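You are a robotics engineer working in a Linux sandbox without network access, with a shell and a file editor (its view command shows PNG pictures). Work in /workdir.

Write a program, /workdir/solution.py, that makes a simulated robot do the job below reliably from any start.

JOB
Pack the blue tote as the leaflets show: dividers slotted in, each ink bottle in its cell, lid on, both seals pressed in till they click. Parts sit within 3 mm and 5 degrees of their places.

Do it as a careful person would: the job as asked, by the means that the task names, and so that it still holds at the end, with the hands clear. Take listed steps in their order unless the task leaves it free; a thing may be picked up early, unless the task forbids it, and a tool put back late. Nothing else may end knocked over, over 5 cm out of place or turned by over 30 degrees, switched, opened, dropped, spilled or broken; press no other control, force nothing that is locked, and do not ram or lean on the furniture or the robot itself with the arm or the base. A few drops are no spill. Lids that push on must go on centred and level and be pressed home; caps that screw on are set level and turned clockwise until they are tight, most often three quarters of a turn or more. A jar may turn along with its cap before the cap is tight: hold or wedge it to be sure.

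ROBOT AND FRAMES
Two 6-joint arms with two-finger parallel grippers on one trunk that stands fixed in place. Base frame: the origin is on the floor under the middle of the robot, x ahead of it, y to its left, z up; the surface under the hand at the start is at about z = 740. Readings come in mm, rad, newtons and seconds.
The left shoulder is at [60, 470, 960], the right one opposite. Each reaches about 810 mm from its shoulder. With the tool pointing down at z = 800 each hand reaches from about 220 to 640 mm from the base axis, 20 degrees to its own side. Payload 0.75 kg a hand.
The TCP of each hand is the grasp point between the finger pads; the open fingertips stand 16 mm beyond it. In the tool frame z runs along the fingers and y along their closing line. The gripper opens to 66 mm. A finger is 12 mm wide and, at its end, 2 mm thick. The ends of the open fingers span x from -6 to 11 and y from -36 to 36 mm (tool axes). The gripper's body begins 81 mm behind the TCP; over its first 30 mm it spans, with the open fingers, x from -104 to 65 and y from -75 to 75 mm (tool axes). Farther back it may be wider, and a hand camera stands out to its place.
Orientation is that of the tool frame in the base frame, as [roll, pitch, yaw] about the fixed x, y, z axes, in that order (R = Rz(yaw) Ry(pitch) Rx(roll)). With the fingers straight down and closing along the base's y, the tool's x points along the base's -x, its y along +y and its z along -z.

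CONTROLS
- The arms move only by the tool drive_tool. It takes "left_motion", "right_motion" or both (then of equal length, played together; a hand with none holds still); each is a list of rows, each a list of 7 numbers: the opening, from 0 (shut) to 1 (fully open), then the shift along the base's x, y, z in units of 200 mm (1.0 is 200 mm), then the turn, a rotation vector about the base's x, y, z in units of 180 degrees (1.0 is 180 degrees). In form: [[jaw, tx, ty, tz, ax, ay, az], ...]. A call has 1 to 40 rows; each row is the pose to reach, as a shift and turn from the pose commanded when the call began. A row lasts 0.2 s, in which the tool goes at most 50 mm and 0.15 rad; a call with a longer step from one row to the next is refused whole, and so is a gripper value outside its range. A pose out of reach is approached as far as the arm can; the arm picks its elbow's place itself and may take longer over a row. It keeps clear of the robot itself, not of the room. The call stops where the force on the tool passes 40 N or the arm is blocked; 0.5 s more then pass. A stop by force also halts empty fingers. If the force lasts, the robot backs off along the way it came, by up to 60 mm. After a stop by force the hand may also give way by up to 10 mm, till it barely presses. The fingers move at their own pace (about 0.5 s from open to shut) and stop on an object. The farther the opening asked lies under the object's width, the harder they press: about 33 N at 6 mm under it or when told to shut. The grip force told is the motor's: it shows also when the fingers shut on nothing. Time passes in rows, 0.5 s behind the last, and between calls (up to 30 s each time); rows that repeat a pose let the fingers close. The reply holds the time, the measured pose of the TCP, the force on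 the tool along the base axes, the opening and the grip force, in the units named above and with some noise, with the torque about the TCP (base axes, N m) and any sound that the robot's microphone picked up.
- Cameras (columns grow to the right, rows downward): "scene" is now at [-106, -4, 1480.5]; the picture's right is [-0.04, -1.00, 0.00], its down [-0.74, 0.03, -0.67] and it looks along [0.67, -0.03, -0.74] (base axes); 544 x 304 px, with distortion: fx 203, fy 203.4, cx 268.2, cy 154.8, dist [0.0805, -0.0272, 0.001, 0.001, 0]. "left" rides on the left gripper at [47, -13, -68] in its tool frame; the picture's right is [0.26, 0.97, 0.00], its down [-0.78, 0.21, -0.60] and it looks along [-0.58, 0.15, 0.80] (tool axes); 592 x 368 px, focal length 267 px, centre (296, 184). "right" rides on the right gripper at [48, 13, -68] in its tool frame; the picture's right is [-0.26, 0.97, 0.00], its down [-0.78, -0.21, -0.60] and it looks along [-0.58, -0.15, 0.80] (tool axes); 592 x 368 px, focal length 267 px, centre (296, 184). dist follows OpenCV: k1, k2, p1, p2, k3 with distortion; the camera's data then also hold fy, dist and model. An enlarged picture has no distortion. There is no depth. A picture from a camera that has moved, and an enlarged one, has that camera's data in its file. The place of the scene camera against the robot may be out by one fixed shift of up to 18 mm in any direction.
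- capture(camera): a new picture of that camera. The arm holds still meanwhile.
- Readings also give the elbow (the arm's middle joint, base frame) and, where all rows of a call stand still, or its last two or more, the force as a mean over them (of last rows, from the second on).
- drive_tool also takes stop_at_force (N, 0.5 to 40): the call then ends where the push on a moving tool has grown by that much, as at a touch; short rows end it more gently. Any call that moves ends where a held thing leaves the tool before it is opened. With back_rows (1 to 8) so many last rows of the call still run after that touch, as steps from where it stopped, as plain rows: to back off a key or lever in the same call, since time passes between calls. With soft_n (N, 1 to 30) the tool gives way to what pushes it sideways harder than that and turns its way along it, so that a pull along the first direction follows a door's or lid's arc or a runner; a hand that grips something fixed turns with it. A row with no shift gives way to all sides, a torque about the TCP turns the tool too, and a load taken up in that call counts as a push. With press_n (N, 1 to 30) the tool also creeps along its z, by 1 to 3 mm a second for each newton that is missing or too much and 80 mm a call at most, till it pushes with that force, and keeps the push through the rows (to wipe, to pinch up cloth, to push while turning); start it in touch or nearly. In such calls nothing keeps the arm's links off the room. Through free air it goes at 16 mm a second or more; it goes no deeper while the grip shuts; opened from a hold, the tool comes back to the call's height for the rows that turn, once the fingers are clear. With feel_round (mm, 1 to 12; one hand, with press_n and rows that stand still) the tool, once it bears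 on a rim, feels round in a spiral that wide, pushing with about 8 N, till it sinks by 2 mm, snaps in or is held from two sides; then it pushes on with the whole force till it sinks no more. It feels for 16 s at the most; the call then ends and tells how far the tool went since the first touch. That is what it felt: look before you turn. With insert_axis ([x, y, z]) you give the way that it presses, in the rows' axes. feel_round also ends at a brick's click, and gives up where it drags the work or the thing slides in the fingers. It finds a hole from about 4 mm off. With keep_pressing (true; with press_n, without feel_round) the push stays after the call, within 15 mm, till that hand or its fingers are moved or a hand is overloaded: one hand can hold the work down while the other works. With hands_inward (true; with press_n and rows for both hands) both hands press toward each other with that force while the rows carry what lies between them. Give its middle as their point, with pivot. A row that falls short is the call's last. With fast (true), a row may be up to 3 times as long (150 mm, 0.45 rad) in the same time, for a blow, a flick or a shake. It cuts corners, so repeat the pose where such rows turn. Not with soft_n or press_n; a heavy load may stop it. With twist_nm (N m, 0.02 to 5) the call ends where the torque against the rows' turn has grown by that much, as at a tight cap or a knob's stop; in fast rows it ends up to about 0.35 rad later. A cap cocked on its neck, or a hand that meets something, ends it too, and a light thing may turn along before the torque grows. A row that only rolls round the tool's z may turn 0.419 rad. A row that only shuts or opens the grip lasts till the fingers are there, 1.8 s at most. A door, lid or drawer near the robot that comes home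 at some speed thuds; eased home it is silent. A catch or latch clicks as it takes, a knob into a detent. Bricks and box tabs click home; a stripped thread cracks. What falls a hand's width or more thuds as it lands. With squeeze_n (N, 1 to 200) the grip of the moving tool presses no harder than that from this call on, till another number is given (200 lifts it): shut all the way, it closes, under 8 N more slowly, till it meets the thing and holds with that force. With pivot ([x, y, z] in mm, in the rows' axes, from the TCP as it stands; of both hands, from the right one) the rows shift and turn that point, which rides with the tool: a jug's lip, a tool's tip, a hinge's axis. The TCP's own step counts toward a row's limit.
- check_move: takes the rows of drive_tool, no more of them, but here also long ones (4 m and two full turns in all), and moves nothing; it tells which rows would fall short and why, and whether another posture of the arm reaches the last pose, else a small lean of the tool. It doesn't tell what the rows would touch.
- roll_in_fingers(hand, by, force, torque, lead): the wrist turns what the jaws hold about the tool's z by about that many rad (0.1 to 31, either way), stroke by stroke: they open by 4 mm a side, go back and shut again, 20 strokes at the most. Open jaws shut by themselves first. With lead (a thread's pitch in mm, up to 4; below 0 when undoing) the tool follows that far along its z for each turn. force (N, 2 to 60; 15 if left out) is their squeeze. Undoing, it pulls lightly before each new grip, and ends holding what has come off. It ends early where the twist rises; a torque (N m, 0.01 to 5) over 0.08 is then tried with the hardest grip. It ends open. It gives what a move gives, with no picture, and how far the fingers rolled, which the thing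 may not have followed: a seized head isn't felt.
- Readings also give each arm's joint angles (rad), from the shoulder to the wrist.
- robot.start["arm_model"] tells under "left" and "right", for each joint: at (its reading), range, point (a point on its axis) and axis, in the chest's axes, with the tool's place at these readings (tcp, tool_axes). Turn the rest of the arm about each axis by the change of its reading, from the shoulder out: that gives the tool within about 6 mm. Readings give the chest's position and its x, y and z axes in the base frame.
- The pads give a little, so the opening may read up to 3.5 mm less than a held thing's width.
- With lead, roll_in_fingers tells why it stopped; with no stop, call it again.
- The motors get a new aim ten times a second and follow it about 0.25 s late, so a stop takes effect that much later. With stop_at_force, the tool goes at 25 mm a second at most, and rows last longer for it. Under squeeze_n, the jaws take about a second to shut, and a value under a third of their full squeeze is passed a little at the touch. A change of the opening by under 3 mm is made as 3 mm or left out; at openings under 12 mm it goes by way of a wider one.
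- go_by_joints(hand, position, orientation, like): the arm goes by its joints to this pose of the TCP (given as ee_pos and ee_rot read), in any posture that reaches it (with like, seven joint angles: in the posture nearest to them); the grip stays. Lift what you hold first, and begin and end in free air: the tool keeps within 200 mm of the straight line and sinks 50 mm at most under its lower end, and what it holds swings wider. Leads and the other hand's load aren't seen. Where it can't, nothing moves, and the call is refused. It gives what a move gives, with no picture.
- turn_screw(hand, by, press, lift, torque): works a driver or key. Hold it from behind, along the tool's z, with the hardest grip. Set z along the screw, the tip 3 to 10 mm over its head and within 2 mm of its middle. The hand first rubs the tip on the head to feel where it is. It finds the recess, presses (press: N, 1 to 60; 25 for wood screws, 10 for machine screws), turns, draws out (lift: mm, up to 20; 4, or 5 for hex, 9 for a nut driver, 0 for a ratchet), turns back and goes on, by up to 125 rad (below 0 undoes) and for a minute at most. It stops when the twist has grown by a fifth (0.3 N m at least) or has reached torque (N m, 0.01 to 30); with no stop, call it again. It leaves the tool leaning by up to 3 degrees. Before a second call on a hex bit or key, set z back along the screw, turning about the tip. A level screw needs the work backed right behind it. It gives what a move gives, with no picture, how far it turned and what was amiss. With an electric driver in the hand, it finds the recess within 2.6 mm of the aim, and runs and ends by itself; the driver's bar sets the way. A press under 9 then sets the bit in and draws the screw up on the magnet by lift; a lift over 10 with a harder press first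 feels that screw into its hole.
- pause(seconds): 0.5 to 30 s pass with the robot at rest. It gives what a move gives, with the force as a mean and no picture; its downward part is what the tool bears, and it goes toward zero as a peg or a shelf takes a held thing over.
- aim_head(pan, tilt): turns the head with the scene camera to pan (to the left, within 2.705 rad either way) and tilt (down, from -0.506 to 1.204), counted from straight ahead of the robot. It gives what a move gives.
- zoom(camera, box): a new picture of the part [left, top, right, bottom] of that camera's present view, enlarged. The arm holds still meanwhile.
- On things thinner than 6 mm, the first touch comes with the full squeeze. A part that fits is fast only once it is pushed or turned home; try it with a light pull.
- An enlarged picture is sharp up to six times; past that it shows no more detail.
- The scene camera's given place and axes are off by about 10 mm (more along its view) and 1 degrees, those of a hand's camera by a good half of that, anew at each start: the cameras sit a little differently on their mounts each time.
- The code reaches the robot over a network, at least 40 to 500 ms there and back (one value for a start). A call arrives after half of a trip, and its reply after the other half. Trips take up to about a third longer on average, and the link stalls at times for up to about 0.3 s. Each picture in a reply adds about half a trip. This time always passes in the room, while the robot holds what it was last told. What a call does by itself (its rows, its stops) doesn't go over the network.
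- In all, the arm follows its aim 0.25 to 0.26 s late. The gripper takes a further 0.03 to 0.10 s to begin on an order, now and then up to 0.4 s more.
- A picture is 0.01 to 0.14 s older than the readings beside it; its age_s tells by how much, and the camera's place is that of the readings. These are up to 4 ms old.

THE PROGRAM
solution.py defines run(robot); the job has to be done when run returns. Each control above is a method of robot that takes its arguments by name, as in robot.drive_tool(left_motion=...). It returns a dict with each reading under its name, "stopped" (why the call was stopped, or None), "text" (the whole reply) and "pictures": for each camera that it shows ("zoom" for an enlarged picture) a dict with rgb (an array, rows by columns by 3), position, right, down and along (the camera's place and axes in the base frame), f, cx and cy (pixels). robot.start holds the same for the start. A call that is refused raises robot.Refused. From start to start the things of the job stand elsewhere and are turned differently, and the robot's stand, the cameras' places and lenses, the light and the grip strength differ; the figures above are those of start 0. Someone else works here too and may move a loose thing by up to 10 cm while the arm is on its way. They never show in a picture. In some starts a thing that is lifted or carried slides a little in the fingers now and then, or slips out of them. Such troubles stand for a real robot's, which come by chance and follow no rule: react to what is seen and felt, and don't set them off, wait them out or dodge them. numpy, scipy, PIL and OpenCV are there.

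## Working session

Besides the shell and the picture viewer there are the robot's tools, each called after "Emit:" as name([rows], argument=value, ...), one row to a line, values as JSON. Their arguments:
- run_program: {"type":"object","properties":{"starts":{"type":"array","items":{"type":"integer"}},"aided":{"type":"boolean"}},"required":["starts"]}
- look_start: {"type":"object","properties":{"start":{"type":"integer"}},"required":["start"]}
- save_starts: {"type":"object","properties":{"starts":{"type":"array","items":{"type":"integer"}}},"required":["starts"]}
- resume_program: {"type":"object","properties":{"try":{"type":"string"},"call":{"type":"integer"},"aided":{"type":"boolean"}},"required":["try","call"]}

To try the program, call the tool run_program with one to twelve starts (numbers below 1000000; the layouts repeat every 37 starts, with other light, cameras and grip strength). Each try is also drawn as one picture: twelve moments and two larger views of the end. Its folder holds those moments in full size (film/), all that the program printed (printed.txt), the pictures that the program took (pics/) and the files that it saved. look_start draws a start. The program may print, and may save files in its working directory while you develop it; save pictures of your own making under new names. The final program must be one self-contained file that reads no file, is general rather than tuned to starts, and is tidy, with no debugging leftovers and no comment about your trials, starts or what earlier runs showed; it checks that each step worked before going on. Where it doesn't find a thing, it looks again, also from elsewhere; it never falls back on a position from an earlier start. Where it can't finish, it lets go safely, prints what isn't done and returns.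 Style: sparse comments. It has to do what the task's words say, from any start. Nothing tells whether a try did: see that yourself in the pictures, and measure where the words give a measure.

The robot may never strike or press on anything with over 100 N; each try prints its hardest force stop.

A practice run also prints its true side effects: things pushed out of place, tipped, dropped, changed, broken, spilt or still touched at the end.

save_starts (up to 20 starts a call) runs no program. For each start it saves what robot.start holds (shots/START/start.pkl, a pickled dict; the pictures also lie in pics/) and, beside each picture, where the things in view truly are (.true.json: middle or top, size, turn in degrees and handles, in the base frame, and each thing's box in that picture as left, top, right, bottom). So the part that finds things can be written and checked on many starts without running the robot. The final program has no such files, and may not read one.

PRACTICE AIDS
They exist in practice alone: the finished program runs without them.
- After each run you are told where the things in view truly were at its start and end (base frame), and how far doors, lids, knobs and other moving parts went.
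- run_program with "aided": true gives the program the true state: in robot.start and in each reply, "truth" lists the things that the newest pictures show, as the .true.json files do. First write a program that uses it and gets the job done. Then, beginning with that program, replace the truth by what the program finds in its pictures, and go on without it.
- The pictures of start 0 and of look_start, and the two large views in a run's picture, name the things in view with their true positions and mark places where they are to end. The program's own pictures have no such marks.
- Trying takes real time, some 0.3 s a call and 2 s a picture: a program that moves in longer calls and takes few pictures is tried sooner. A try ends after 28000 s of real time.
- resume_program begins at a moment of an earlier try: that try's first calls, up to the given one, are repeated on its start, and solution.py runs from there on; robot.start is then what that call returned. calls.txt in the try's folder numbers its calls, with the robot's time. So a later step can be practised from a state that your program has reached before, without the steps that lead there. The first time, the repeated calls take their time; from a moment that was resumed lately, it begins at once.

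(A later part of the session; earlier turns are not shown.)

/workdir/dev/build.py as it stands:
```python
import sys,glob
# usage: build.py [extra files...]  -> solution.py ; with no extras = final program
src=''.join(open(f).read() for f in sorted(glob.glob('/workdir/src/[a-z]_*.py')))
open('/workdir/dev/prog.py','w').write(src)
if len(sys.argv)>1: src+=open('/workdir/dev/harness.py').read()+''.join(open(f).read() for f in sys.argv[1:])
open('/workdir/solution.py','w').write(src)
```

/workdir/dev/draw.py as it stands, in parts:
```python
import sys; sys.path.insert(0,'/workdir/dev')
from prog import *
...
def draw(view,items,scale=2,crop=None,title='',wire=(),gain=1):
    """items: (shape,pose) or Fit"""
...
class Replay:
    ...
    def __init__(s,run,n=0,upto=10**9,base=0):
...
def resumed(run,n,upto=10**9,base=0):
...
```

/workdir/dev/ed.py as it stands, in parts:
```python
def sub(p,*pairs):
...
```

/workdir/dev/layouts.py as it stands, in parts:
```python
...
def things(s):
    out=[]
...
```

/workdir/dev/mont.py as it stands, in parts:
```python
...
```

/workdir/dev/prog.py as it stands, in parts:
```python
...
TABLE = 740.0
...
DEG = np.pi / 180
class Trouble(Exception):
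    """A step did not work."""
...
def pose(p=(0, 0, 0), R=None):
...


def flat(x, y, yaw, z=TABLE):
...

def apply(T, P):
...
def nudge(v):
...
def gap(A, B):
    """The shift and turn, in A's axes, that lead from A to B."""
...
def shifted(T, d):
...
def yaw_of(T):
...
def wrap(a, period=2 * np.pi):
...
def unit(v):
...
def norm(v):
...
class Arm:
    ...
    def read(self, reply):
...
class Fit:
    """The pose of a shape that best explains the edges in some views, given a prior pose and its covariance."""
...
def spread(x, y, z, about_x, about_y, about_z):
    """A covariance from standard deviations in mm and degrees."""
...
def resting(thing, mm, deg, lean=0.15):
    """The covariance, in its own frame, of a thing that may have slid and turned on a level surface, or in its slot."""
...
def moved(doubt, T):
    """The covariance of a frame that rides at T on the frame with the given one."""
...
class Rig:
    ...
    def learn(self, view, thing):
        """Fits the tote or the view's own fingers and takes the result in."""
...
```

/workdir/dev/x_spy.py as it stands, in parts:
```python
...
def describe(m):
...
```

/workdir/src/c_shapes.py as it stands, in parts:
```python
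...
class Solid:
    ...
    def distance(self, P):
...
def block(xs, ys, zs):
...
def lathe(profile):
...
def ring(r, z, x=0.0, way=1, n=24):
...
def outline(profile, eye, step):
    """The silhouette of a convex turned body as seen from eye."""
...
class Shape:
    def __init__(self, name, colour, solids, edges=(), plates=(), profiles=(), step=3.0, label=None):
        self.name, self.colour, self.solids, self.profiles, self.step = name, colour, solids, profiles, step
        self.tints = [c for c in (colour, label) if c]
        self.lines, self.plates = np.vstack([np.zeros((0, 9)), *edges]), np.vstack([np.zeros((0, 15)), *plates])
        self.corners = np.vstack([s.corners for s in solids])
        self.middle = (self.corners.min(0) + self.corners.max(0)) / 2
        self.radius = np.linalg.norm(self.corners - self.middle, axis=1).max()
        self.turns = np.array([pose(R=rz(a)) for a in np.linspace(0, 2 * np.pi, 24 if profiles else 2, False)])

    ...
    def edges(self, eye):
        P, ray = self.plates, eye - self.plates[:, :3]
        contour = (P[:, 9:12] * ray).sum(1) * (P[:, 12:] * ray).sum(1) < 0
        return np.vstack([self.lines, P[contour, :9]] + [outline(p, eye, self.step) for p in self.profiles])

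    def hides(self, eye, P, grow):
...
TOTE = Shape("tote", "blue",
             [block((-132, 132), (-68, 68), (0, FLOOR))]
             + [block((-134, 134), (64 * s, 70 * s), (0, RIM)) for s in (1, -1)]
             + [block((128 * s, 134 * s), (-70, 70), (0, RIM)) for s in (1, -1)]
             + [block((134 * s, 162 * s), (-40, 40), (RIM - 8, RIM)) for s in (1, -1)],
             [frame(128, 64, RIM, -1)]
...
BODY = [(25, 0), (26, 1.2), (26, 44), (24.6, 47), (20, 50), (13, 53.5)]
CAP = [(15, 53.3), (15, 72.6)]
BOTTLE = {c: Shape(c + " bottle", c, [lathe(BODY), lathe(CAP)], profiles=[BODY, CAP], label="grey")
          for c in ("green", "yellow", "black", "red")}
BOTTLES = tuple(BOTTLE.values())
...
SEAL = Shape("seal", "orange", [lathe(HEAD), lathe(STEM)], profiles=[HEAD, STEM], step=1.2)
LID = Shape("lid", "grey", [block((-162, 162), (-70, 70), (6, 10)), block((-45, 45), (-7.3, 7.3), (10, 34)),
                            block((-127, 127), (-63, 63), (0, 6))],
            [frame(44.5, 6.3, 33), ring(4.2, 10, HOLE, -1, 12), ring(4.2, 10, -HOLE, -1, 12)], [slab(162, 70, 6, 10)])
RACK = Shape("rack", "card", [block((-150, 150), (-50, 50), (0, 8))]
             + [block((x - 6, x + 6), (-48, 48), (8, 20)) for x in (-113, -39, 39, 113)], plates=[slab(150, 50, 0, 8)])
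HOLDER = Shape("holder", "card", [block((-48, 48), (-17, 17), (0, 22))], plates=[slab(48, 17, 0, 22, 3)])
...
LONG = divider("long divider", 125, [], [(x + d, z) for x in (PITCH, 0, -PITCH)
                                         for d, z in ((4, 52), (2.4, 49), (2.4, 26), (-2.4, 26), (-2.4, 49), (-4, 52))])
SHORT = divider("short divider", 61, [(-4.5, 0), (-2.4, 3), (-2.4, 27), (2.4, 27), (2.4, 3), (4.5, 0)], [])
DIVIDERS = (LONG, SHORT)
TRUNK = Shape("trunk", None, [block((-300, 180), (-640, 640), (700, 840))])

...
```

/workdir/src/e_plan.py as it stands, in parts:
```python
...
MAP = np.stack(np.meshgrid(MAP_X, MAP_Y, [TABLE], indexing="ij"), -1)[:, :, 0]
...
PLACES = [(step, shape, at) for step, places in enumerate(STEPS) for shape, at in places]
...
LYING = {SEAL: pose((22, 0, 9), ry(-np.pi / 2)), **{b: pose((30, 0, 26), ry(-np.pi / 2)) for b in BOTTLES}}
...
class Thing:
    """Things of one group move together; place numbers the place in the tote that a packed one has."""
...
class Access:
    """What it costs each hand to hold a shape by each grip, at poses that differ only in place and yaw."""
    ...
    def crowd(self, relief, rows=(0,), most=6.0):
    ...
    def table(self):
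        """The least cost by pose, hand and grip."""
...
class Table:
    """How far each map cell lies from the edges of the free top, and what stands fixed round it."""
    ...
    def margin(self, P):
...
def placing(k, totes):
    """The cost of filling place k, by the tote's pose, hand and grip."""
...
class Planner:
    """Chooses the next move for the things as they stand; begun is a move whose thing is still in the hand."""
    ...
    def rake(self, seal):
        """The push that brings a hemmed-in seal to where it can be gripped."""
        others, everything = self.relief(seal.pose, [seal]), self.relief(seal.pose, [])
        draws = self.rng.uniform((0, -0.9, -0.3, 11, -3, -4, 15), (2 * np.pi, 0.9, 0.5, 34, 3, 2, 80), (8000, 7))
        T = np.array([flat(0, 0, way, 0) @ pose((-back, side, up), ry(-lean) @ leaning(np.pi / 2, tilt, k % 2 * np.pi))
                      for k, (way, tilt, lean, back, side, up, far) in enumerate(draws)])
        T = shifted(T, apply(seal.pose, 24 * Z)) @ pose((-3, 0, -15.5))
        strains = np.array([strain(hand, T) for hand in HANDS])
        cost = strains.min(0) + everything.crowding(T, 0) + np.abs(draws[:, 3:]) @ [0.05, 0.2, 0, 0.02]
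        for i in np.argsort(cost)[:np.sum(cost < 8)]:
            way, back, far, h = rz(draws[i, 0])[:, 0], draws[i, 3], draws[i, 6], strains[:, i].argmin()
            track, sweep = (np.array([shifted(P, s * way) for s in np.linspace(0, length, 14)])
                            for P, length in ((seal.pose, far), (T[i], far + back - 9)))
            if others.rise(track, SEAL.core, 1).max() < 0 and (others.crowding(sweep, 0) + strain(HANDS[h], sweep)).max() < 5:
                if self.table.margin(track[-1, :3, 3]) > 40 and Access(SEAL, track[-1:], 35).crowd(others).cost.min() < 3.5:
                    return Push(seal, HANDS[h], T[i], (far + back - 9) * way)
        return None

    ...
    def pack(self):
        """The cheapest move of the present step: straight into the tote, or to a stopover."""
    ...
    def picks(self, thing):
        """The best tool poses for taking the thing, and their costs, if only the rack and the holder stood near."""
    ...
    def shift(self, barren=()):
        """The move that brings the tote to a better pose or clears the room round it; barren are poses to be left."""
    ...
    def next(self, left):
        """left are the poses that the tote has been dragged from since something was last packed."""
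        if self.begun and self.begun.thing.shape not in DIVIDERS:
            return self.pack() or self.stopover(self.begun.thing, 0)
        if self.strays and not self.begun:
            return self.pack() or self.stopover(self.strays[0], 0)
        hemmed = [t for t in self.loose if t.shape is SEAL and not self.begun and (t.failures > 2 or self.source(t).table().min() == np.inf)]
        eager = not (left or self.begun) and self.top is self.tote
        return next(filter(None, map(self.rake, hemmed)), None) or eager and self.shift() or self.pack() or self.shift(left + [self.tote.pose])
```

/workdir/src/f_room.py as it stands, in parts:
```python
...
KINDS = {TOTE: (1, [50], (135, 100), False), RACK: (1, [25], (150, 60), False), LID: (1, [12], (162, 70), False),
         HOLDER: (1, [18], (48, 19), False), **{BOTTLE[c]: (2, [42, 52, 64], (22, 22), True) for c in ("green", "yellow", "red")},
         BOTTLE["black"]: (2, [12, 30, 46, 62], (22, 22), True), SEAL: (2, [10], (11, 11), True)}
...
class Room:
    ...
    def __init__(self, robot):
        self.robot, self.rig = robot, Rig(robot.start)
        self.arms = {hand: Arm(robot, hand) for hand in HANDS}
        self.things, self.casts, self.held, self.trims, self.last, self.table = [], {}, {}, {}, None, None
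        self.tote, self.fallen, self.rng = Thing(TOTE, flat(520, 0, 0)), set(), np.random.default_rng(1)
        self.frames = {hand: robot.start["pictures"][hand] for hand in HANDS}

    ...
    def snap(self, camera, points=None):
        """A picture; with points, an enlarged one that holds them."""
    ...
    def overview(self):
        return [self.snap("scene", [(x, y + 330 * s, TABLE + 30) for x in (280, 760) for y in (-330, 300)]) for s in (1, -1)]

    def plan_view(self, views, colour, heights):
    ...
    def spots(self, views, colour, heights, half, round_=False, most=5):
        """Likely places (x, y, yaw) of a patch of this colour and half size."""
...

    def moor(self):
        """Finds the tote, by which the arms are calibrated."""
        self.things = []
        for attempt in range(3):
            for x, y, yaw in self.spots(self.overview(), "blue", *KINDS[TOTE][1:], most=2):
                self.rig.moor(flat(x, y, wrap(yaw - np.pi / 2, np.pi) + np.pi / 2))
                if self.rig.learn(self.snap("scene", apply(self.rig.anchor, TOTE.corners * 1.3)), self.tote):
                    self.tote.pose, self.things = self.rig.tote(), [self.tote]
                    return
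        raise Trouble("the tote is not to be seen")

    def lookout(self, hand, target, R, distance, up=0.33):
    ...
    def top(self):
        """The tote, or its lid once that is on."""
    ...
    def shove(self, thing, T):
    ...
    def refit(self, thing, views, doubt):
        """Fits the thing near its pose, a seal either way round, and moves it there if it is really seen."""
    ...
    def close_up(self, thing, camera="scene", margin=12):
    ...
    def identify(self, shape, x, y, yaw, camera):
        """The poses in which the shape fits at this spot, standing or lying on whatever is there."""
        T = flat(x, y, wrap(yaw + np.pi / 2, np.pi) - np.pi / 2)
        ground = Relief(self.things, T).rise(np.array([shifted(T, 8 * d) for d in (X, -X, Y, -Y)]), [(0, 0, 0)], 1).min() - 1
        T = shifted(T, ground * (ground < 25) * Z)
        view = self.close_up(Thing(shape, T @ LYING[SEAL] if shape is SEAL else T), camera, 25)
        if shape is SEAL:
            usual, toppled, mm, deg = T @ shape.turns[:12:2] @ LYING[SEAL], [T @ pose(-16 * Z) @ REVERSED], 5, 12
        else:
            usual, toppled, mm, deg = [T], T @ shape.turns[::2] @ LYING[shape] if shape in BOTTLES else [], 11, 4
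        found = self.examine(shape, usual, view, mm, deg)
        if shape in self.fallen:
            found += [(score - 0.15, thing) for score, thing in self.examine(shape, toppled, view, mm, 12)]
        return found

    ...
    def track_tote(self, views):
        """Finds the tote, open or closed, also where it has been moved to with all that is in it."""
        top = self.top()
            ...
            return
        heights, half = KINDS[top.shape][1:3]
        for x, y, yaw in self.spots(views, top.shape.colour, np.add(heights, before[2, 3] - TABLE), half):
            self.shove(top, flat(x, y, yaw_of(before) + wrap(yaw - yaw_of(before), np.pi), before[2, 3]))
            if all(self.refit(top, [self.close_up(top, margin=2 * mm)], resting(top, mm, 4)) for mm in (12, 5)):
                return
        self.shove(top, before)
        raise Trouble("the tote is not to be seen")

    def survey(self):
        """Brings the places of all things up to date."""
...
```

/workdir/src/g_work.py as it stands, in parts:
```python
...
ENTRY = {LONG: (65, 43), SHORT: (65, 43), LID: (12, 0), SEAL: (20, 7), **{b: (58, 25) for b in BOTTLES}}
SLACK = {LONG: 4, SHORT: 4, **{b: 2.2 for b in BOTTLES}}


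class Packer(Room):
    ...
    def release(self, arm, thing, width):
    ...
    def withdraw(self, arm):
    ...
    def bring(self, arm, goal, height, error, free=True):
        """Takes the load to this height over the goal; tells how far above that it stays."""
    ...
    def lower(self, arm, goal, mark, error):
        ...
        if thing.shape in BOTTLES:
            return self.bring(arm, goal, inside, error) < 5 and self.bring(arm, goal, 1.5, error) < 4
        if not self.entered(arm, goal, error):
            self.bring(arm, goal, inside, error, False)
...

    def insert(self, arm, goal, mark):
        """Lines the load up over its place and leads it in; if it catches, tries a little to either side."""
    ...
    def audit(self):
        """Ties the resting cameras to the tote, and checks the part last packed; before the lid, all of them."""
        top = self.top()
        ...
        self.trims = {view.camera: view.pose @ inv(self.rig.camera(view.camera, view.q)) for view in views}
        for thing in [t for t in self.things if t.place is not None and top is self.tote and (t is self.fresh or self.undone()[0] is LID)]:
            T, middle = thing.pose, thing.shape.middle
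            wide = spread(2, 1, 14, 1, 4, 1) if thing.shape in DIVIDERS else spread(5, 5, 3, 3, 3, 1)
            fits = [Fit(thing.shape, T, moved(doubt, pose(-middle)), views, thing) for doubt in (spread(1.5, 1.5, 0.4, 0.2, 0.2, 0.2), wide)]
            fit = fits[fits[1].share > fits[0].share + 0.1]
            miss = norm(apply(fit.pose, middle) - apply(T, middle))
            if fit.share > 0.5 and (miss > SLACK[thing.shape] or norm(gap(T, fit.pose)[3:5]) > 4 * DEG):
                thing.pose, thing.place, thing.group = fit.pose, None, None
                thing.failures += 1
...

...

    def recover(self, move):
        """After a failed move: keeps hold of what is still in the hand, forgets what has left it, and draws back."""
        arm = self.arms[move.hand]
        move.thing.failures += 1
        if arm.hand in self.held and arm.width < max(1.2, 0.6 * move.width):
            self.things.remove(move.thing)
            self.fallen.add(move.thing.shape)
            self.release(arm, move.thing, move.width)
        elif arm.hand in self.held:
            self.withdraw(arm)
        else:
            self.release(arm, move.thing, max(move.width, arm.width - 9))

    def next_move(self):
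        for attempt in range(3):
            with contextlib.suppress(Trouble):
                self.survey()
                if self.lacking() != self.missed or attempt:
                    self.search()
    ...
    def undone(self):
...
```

```bash
cd /workdir && python - <<'EOF'
import sys; sys.path.insert(0,'/workdir/dev')
from ed import *
sub('src/c_shapes.py',
('''    def __init__(self, name, colour, solids, edges=(), plates=(), profiles=(), step=3.0, label=None):
        self.name, self.colour, self.solids, self.profiles, self.step = name, colour, solids, profiles, step
        self.tints = [c for c in (colour, label) if c]
''','''    def __init__(self, name, colour, solids, edges=(), plates=(), profiles=(), step=3.0, label=()):
        self.name, self.colour, self.solids, self.profiles, self.step = name, colour, solids, profiles, step
        self.tints, self.label = [colour] * bool(colour) + ["grey"] * bool(label), np.vstack([np.zeros((0, 9)), *label])
'''),
('''        return np.vstack([self.lines, P[contour, :9]] + [outline(p, eye, self.step) for p in self.profiles])
''','''        facing = (unit(eye - self.label[:, :3]) * unit(self.label[:, :3] * [1, 1, 0])).sum(1) > 0.2
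        return np.vstack([self.lines, P[contour, :9], self.label[facing]] + [outline(p, eye, self.step) for p in self.profiles])
'''),
('''BOTTLE = {c: Shape(c + " bottle", c, [lathe(BODY), lathe(CAP)], profiles=[BODY, CAP], label="grey")
''','''LABEL = [np.c_[ring(26.35, z, n=48)[:, :6], [way * Z] * 48] for z, way in ((11.3, -1), (31.9, 1))]
BOTTLE = {c: Shape(c + " bottle", c, [lathe(BODY), lathe(CAP)], profiles=[BODY, CAP], label=LABEL)
'''),
('block((-300, 180), (-640, 640), (700, 840))','block((-300, 177), (-640, 640), (700, 838))'))

sub('src/f_room.py',
('Thing(TOTE, flat(520, 0, 0))','Thing(TOTE, flat(520, 0, np.pi / 2))'),
('''        return [self.snap("scene", [(x, y + 330 * s, TABLE + 30) for x in (280, 760) for y in (-330, 300)]) for s in (1, -1)]
''','''        half = np.array([(x, y, TABLE + 30) for x in (280, 760) for y in (0, 630)] + [(210, 300, TABLE)])
        return [self.snap("scene", half * [1, s, 1]) for s in (1, -1)]
'''),
('''    def moor(self):
        """Finds the tote, by which the arms are calibrated."""
        self.things = []
        for attempt in range(3):
            for x, y, yaw in self.spots(self.overview(), "blue", *KINDS[TOTE][1:], most=2):
                self.rig.moor(flat(x, y, wrap(yaw - np.pi / 2, np.pi) + np.pi / 2))
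                if self.rig.learn(self.snap("scene", apply(self.rig.anchor, TOTE.corners * 1.3)), self.tote):
                    self.tote.pose, self.things = self.rig.tote(), [self.tote]
                    return
        raise Trouble("the tote is not to be seen")
''','''    def guesses(self, top, views):
        """Poses at which the tote or its lid may stand, each with a close view."""
        (heights, half), z, was = KINDS[top.shape][1:3], top.pose[2, 3], yaw_of(top.pose)
        for x, y, yaw in self.spots(views, top.shape.colour, np.add(heights, z - TABLE), half, most=3):
            T = flat(x, y, was + wrap(yaw - was, np.pi), z)
            view = self.close_up(Thing(top.shape, T), margin=50)
            for swing in (0, 8, -8, 16, -16, 24, -24):
                yield T @ flat(0, 0, swing * DEG, 0), view

    def moor(self):
        """Finds the tote, by which the arms are calibrated."""
        self.things = []
        for attempt in range(3):
            for T, view in self.guesses(self.tote, self.overview()):
                self.rig.moor(T)
                if self.rig.learn(view, self.tote):
                    self.tote.pose, self.things = self.rig.tote(), [self.tote]
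                    return
        raise Trouble("the tote is not to be seen")
'''),
('''        heights, half = KINDS[top.shape][1:3]
        for x, y, yaw in self.spots(views, top.shape.colour, np.add(heights, before[2, 3] - TABLE), half):
            self.shove(top, flat(x, y, yaw_of(before) + wrap(yaw - yaw_of(before), np.pi), before[2, 3]))
            if all(self.refit(top, [self.close_up(top, margin=2 * mm)], resting(top, mm, 4)) for mm in (12, 5)):
                return
''','''        for T, view in self.guesses(top, views):
            self.shove(top, T)
            if self.refit(top, [view], resting(top, 25, 4)) and self.refit(top, [self.close_up(top)], resting(top, 5, 3)):
                return
'''),
('''            usual, toppled, mm, deg = [T], T @ shape.turns[::2] @ LYING[shape] if shape in BOTTLES else [], 11, 4
''','''            usual = [T @ flat(0, 0, swing * DEG, 0) for swing in ((0,) if shape in BOTTLES else (0, 8, -8))]
            toppled, mm, deg = T @ shape.turns[::2] @ LYING[shape] if shape in BOTTLES else [], 11, 4
'''))

sub('src/g_work.py',
('''SLACK = {LONG: 4, SHORT: 4, **{b: 2.2 for b in BOTTLES}}
''',''),
('''            return self.bring(arm, goal, inside, error) < 5 and self.bring(arm, goal, 1.5, error) < 4
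''','''            if self.bring(arm, goal, inside, error) > 5:
                return False
            early = self.bring(arm, goal, 1.5, error)
            return early < 4 or self.bring(arm, goal, early + 2.5, error) < 4
'''),
('''checks the part last packed; before the lid, all of them."""''','''checks the part last packed; before the lid, all the bottles."""'''),
('''        for thing in [t for t in self.things if t.place is not None and top is self.tote and (t is self.fresh or self.undone()[0] is LID)]:
            T, middle = thing.pose, thing.shape.middle
            wide = spread(2, 1, 14, 1, 4, 1) if thing.shape in DIVIDERS else spread(5, 5, 3, 3, 3, 1)
            fits = [Fit(thing.shape, T, moved(doubt, pose(-middle)), views, thing) for doubt in (spread(1.5, 1.5, 0.4, 0.2, 0.2, 0.2), wide)]
            fit = fits[fits[1].share > fits[0].share + 0.1]
            miss = norm(apply(fit.pose, middle) - apply(T, middle))
            if fit.share > 0.5 and (miss > SLACK[thing.shape] or norm(gap(T, fit.pose)[3:5]) > 4 * DEG):
''','''        packed = [t for t in self.things if t.place is not None and top is self.tote]
        for thing in [t for t in packed if t is self.fresh or t.shape in BOTTLES and self.undone()[0] is LID]:
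            T, middle, slotted = thing.pose, thing.shape.middle, thing.shape in DIVIDERS
            wide = spread(0.5, 1, 14, 1, 4, 1) if slotted else spread(5, 5, 3, 3, 3, 1)
            fits = [Fit(thing.shape, T, moved(doubt, pose(-middle)), views, thing) for doubt in (spread(1.5, 1.5, 0.4, 0.2, 0.2, 0.2), wide)]
            fit = fits[fits[1].share > fits[0].share + 0.1]
            miss = gap(T @ pose(middle), fit.pose @ pose(middle))
            slack = 4 if slotted else 2.2 if placing(thing.place, top.pose[None]).min() < 5 else 3
            if fit.share > 0.5 and (norm(miss[int(slotted):3]) > slack or norm(miss[3:5]) > 4 * DEG):
'''),
('''    def recover(self, move):
        """After a failed move: keeps hold of what is still in the hand, forgets what has left it, and draws back."""
        arm = self.arms[move.hand]
        move.thing.failures += 1
        if arm.hand in self.held and arm.width < max(1.2, 0.6 * move.width):
            self.things.remove(move.thing)
            self.fallen.add(move.thing.shape)
            self.release(arm, move.thing, move.width)
        elif arm.hand in self.held:
            self.withdraw(arm)
        else:
            self.release(arm, move.thing, max(move.width, arm.width - 9))

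    def next_move(self):
        for attempt in range(3):
            with contextlib.suppress(Trouble):
                self.survey()
''','''    def check_hold(self):
        """Forgets a thing that has slipped out of the fingers."""
        move = self.begun
        if move and self.arms[move.hand].width < max(1.2, 0.6 * move.width):
            self.things.remove(move.thing)
            self.fallen.add(move.thing.shape)
            self.release(self.arms[move.hand], move.thing, move.width)

    def recover(self, move):
        """Draws back after a failed move, keeping hold of what is still in the hand."""
        arm = self.arms[move.hand]
        move.thing.failures += 1
        if arm.hand in self.held:
            self.check_hold()
            self.withdraw(arm)
        else:
            self.release(arm, move.thing, max(move.width, arm.width - 9))

    def next_move(self):
        for attempt in range(4):
            with contextlib.suppress(Trouble):
                self.check_hold()
                self.survey()
'''))

sub('src/e_plan.py',
('''                if self.table.margin(track[-1, :3, 3]) > 40 and Access(SEAL, track[-1:], 35).crowd(others).cost.min() < 3.5:
''','''                before, after = self.table.margin(track[[0, -1], :3, 3])
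                if after > min(40, before + 5) and Access(SEAL, track[-1:], 35).crowd(others).cost.min() < 3.5:
'''),
('''        return next(filter(None, map(self.rake, hemmed)), None) or eager and self.shift() or self.pack() or self.shift(left + [self.tote.pose])
''','''        move = next(filter(None, map(self.rake, hemmed)), None) or eager and self.shift() or self.pack()
        if not move and (self.begun or any(len(self.picks(t)[0]) for t in self.loose for k in self.now if t.shape is PLACES[k][1])):
            return self.shift(left + [self.tote.pose])
        return move
'''))
EOF
python dev/build.py dev/x_common.py dev/x_spy.py dev/x_6.py; python dev/names.py
cat > /tmp/mc.py <<'EOF'
import sys,os,time; os.chdir('/workdir'); sys.path.insert(0,'dev')
from draw import *
from offplan2 import top
def scene(seed):
    rng=np.random.default_rng(seed)
    x=rng.uniform(475,560); y=rng.uniform(-170,70); edge=x-rng.uniform(260,270)
    inl=np.zeros(MAP.shape[:2],np.uint8); inl[(MAP[...,0]>max(edge,222))&(MAP[...,0]<x+220)&(np.abs(MAP[...,1])<680)]=1
    TB=Table(2*cv2.distanceTransform(np.pad(inl,1),cv2.DIST_L2,3)[1:-1,1:-1],x+220)
    tote=Thing(TOTE,flat(x,y,np.pi/2+rng.normal()*.08))
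    rack=Thing(RACK,flat(x-170,y+rng.uniform(-30,60),-np.pi/2+rng.normal()*.05))
    hold=Thing(HOLDER,flat(x-168,rack.pose[1,3]-rng.uniform(195,270),rng.choice([0,0,np.pi/2])+rng.normal()*.05))
    T=[tote,rack,hold]
    for k,(step,shape,at) in enumerate(PLACES[:-1]):
        if step>=3: t=Thing(shape,tote.pose@at,TOTE); t.place=k; T.append(t)
    while True:
        near=[hold,hold,rack][rng.integers(3)]
        c=apply(near.pose,rng.uniform(-1,1,3)*(near.shape.corners.max(0)+45))
        seal=Thing(SEAL,flat(c[0],c[1],rng.uniform(0,7))@pose((-6,0,0))@LYING[SEAL]); P=apply(seal.pose,SEAL.skin)
        if c[0]>edge+22 and min(s.distance(apply(inv(t.pose),P)).min() for t in T for s in t.shape.solids)>6: break
    return T,seal,TB
if __name__=='__main__':
  for s in eval(sys.argv[1]):
    T,seal,TB=scene(s); T.append(seal); p0=apply(seal.pose,16*Z); t0=time.time(); log=[]; left=[]
    for n in range(8):
        P=Planner(T,TB)
        if seal.place is not None: break
        P.todo=P.now=[len(PLACES)-1]
        m=P.next(left)
        if not m: log.append('STUCK'); break
        t=m.thing
        if isinstance(m,Push): t.pose=shifted(t.pose,m.step*(1-5/norm(m.step))); log.append('PUSH'); continue
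        left=left+[P.tote.pose] if t is P.top else left
        if t.shape is LID:
            P.tote.pose=m.goal@inv(PLACES[t.place][2]); log.append('DRAG')
            for o in T:
                if o.place is not None: o.pose=P.tote.pose@PLACES[o.place][2]
            continue
        t.pose=m.goal; t.place=m.place; log.append(m.hand[0].upper()+('%.0f'%m.cost if m.place is not None else '^' if m.goal[2,3]>800 else '~'))
    print(s,p0[:2].round(),' '.join(log),'%.0fs'%(time.time()-t0),flush=True)
EOF
(python /tmp/mc.py "range(0,100)" > /tmp/mc0.txt 2>&1 &) ; timeout 560 python /tmp/mc.py "range(100,200)" > /tmp/mc1.txt 2>&1; sleep 5; cat /tmp/mc0.txt /tmp/mc1.txt | wc -l; grep -c PUSH /tmp/mc?.txt; grep -c DRAG /tmp/mc?.txt; grep -h "STUCK\|Error" /tmp/mc?.txt
```

```text
undefined set()
unused ['cube', 'persistent_id', 'compare', 'rc', 'copyreg', 'persistent_load']
200
/tmp/mc0.txt:6
/tmp/mc1.txt:0
/tmp/mc0.txt:2
/tmp/mc1.txt:1
```

```bash
cd /workdir && cat > /tmp/s388b.py <<'EOF'
exec(open('/workdir/dev/draw.py').read())
from offplan2 import top
R,room=resumed('036_start388',972)
try: room.survey()
except End: print('end')
T=room.things
inl=np.zeros(MAP.shape[:2],np.uint8); inl[(MAP[...,0]>222)&(MAP[...,0]<700)&(np.abs(MAP[...,1])<680)]=1
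TB=Table(2*cv2.distanceTransform(np.pad(inl,1),cv2.DIST_L2,3)[1:-1,1:-1],700)
seal=[t for t in T if t.shape is SEAL and t.place is None][0]; p0=seal.pose
rng=np.random.default_rng(0)
for trial in range(12):
    seal.pose=shifted(p0@nudge([0,0,0,0,0,0]),np.r_[rng.normal(size=2)*1.5*(trial>0),0]); seal.place=None; seal.failures=trial%2; log=[]
    for n in range(5):
        P=Planner(T,TB)
        m=P.next([])
        if not m: log.append('STUCK'); break
        log.append(describe(m) if 0 else type(m).__name__+' '+m.thing.name)
        if isinstance(m,Push): seal.pose=shifted(seal.pose,m.step*(1-5/norm(m.step))); log.append(str(m.step.round())); continue
        if m.thing is not seal or m.place is not None: break
        seal.pose=m.goal
    print(trial,log)
EOF
python /tmp/s388b.py; grep -h "DRAG\|PUSH" /tmp/mc?.txt
```

```text
0 ['Push seal', '[11. 41.  0.]', 'Move seal', 'Move seal']
1 ['Push seal', '[10. 39.  0.]', 'Move seal', 'Move seal']
2 ['Push seal', '[12. 42.  0.]', 'Move seal', 'Move seal']
3 ['Push seal', '[10. 39.  0.]', 'Move seal', 'Move seal']
4 ['Push seal', '[ 8. 51.  0.]', 'Move seal', 'Move seal']
5 ['Push seal', '[10. 39.  0.]', 'Move seal', 'Move seal']
6 ['Push seal', '[12. 42.  0.]', 'Move seal', 'Move seal']
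7 ['Push seal', '[ 13. -40.   0.]', 'Move seal', 'Move seal']
8 ['Push seal', '[12. 42.  0.]', 'Move seal', 'Move seal']
9 ['Push seal', '[16. 55.  0.]', 'Move seal', 'Move seal']
10 ['Push seal', '[ 8. 51.  0.]', 'Move seal', 'Move seal']
11 ['Push seal', '[10. 39.  0.]', 'Move seal', 'Move seal']
25 [ 255. -471.] PUSH R~ R1 1s
30 [ 294. -250.] PUSH R2 1s
39 [ 318. -193.] PUSH PUSH R~ R1 3s
49 [410. 153.] DRAG L~ L2 3s
51 [463. -57.] PUSH R^ R1 2s
58 [ 412. -128.] PUSH R3 0s
72 [ 418. -318.] PUSH R3 0s
77 [ 462. -184.] DRAG R1 3s
169 [419. 158.] DRAG L~ L2 2s
```

```bash
cd /workdir && mkdir -p bak/v12 && cp src/*.py bak/v12/ && python dev/build.py dev/x_common.py dev/x_spy.py dev/x_6.py && cat /tmp/smoke.py | head -30; timeout 500 python /tmp/smoke.py 035_start195 195 2>&1 | tail -15
```

```text
import sys,os,pickle,glob,json,cv2
run,n=sys.argv[1],sys.argv[2]
src=open('/workdir/dev/draw.py').read()
src=src[src.index('class Replay'):src.index('def resumed')]
class End(BaseException): pass
exec(src)
R=Replay(run); R.start=pickle.load(open(f'/workdir/shots/{n}/start.pkl','rb'))
os.makedirs('/tmp/sm',exist_ok=True); os.chdir('/tmp/sm')
g={'__name__':'solution'}; exec(open('/workdir/solution.py').read(),g)
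try: g['run'](R)
except End as e: print('End',e)
print(open('log.txt').read()[-1500:])
   fit97 tote l n[338] s1.00 d[-0.2 -0.3  0.   0.1  0.1  0.1] sd[0.7 0.4 0.6 0.2 0.1 0.1]
   fit98 tote r n[326] s0.96 d[-0.7 -1.6 -0.7 -0.1  0.1  0.1] sd[0.3 0.2 0.4 0.2 0.1 0.1]
MOVE left yellow bottle [591.  82.]->[630. 260.] place None cost 5.2 tilt 31,30 cpu 5 lacking []
   fit99 yellow l n[96] s0.88 d[ 1.   0.3  0.  -0.1  0.   0. ] sd[0.2 0.1 0.2 0.1 0.1 3. ]
   fit100 yellow l n[57] s0.90 d[ 0.3 -0.  -0.2 -0.   0.  -0. ] sd[0.2 0.1 0.2 0.1 0.1 2. ]
   grip 50.0 
   grip 28.9 
   withdraw true[234.6 -42.8  41. ] tilt0
   fit101 yellow l+s n[61, 20] s0.45 d[-0.6  0.4  0.9 -0.  -0.1 -0. ] sd[0.1 0.  0.1 0.1 0.1 0.1]
   fit102 yellow l+s n[63, 19] s0.46 d[-0.5  0.3  0.8 -0.4 -0.6 -0. ] sd[0.1 0.  0.1 0.2 0.2 0.6]
   bring h6 miss[-0.6 -0.1 -0.2] F[-0.4 -1.  -1.6] true[416.3 -59.2  43. ] tilt0
   bring h-1 miss[-0.6 -0.2  6.8] F[ 1.2 -0.5 -0.4] true[416.3 -59.2  43. ] tilt0
   grip 28.9 
   withdraw 
```

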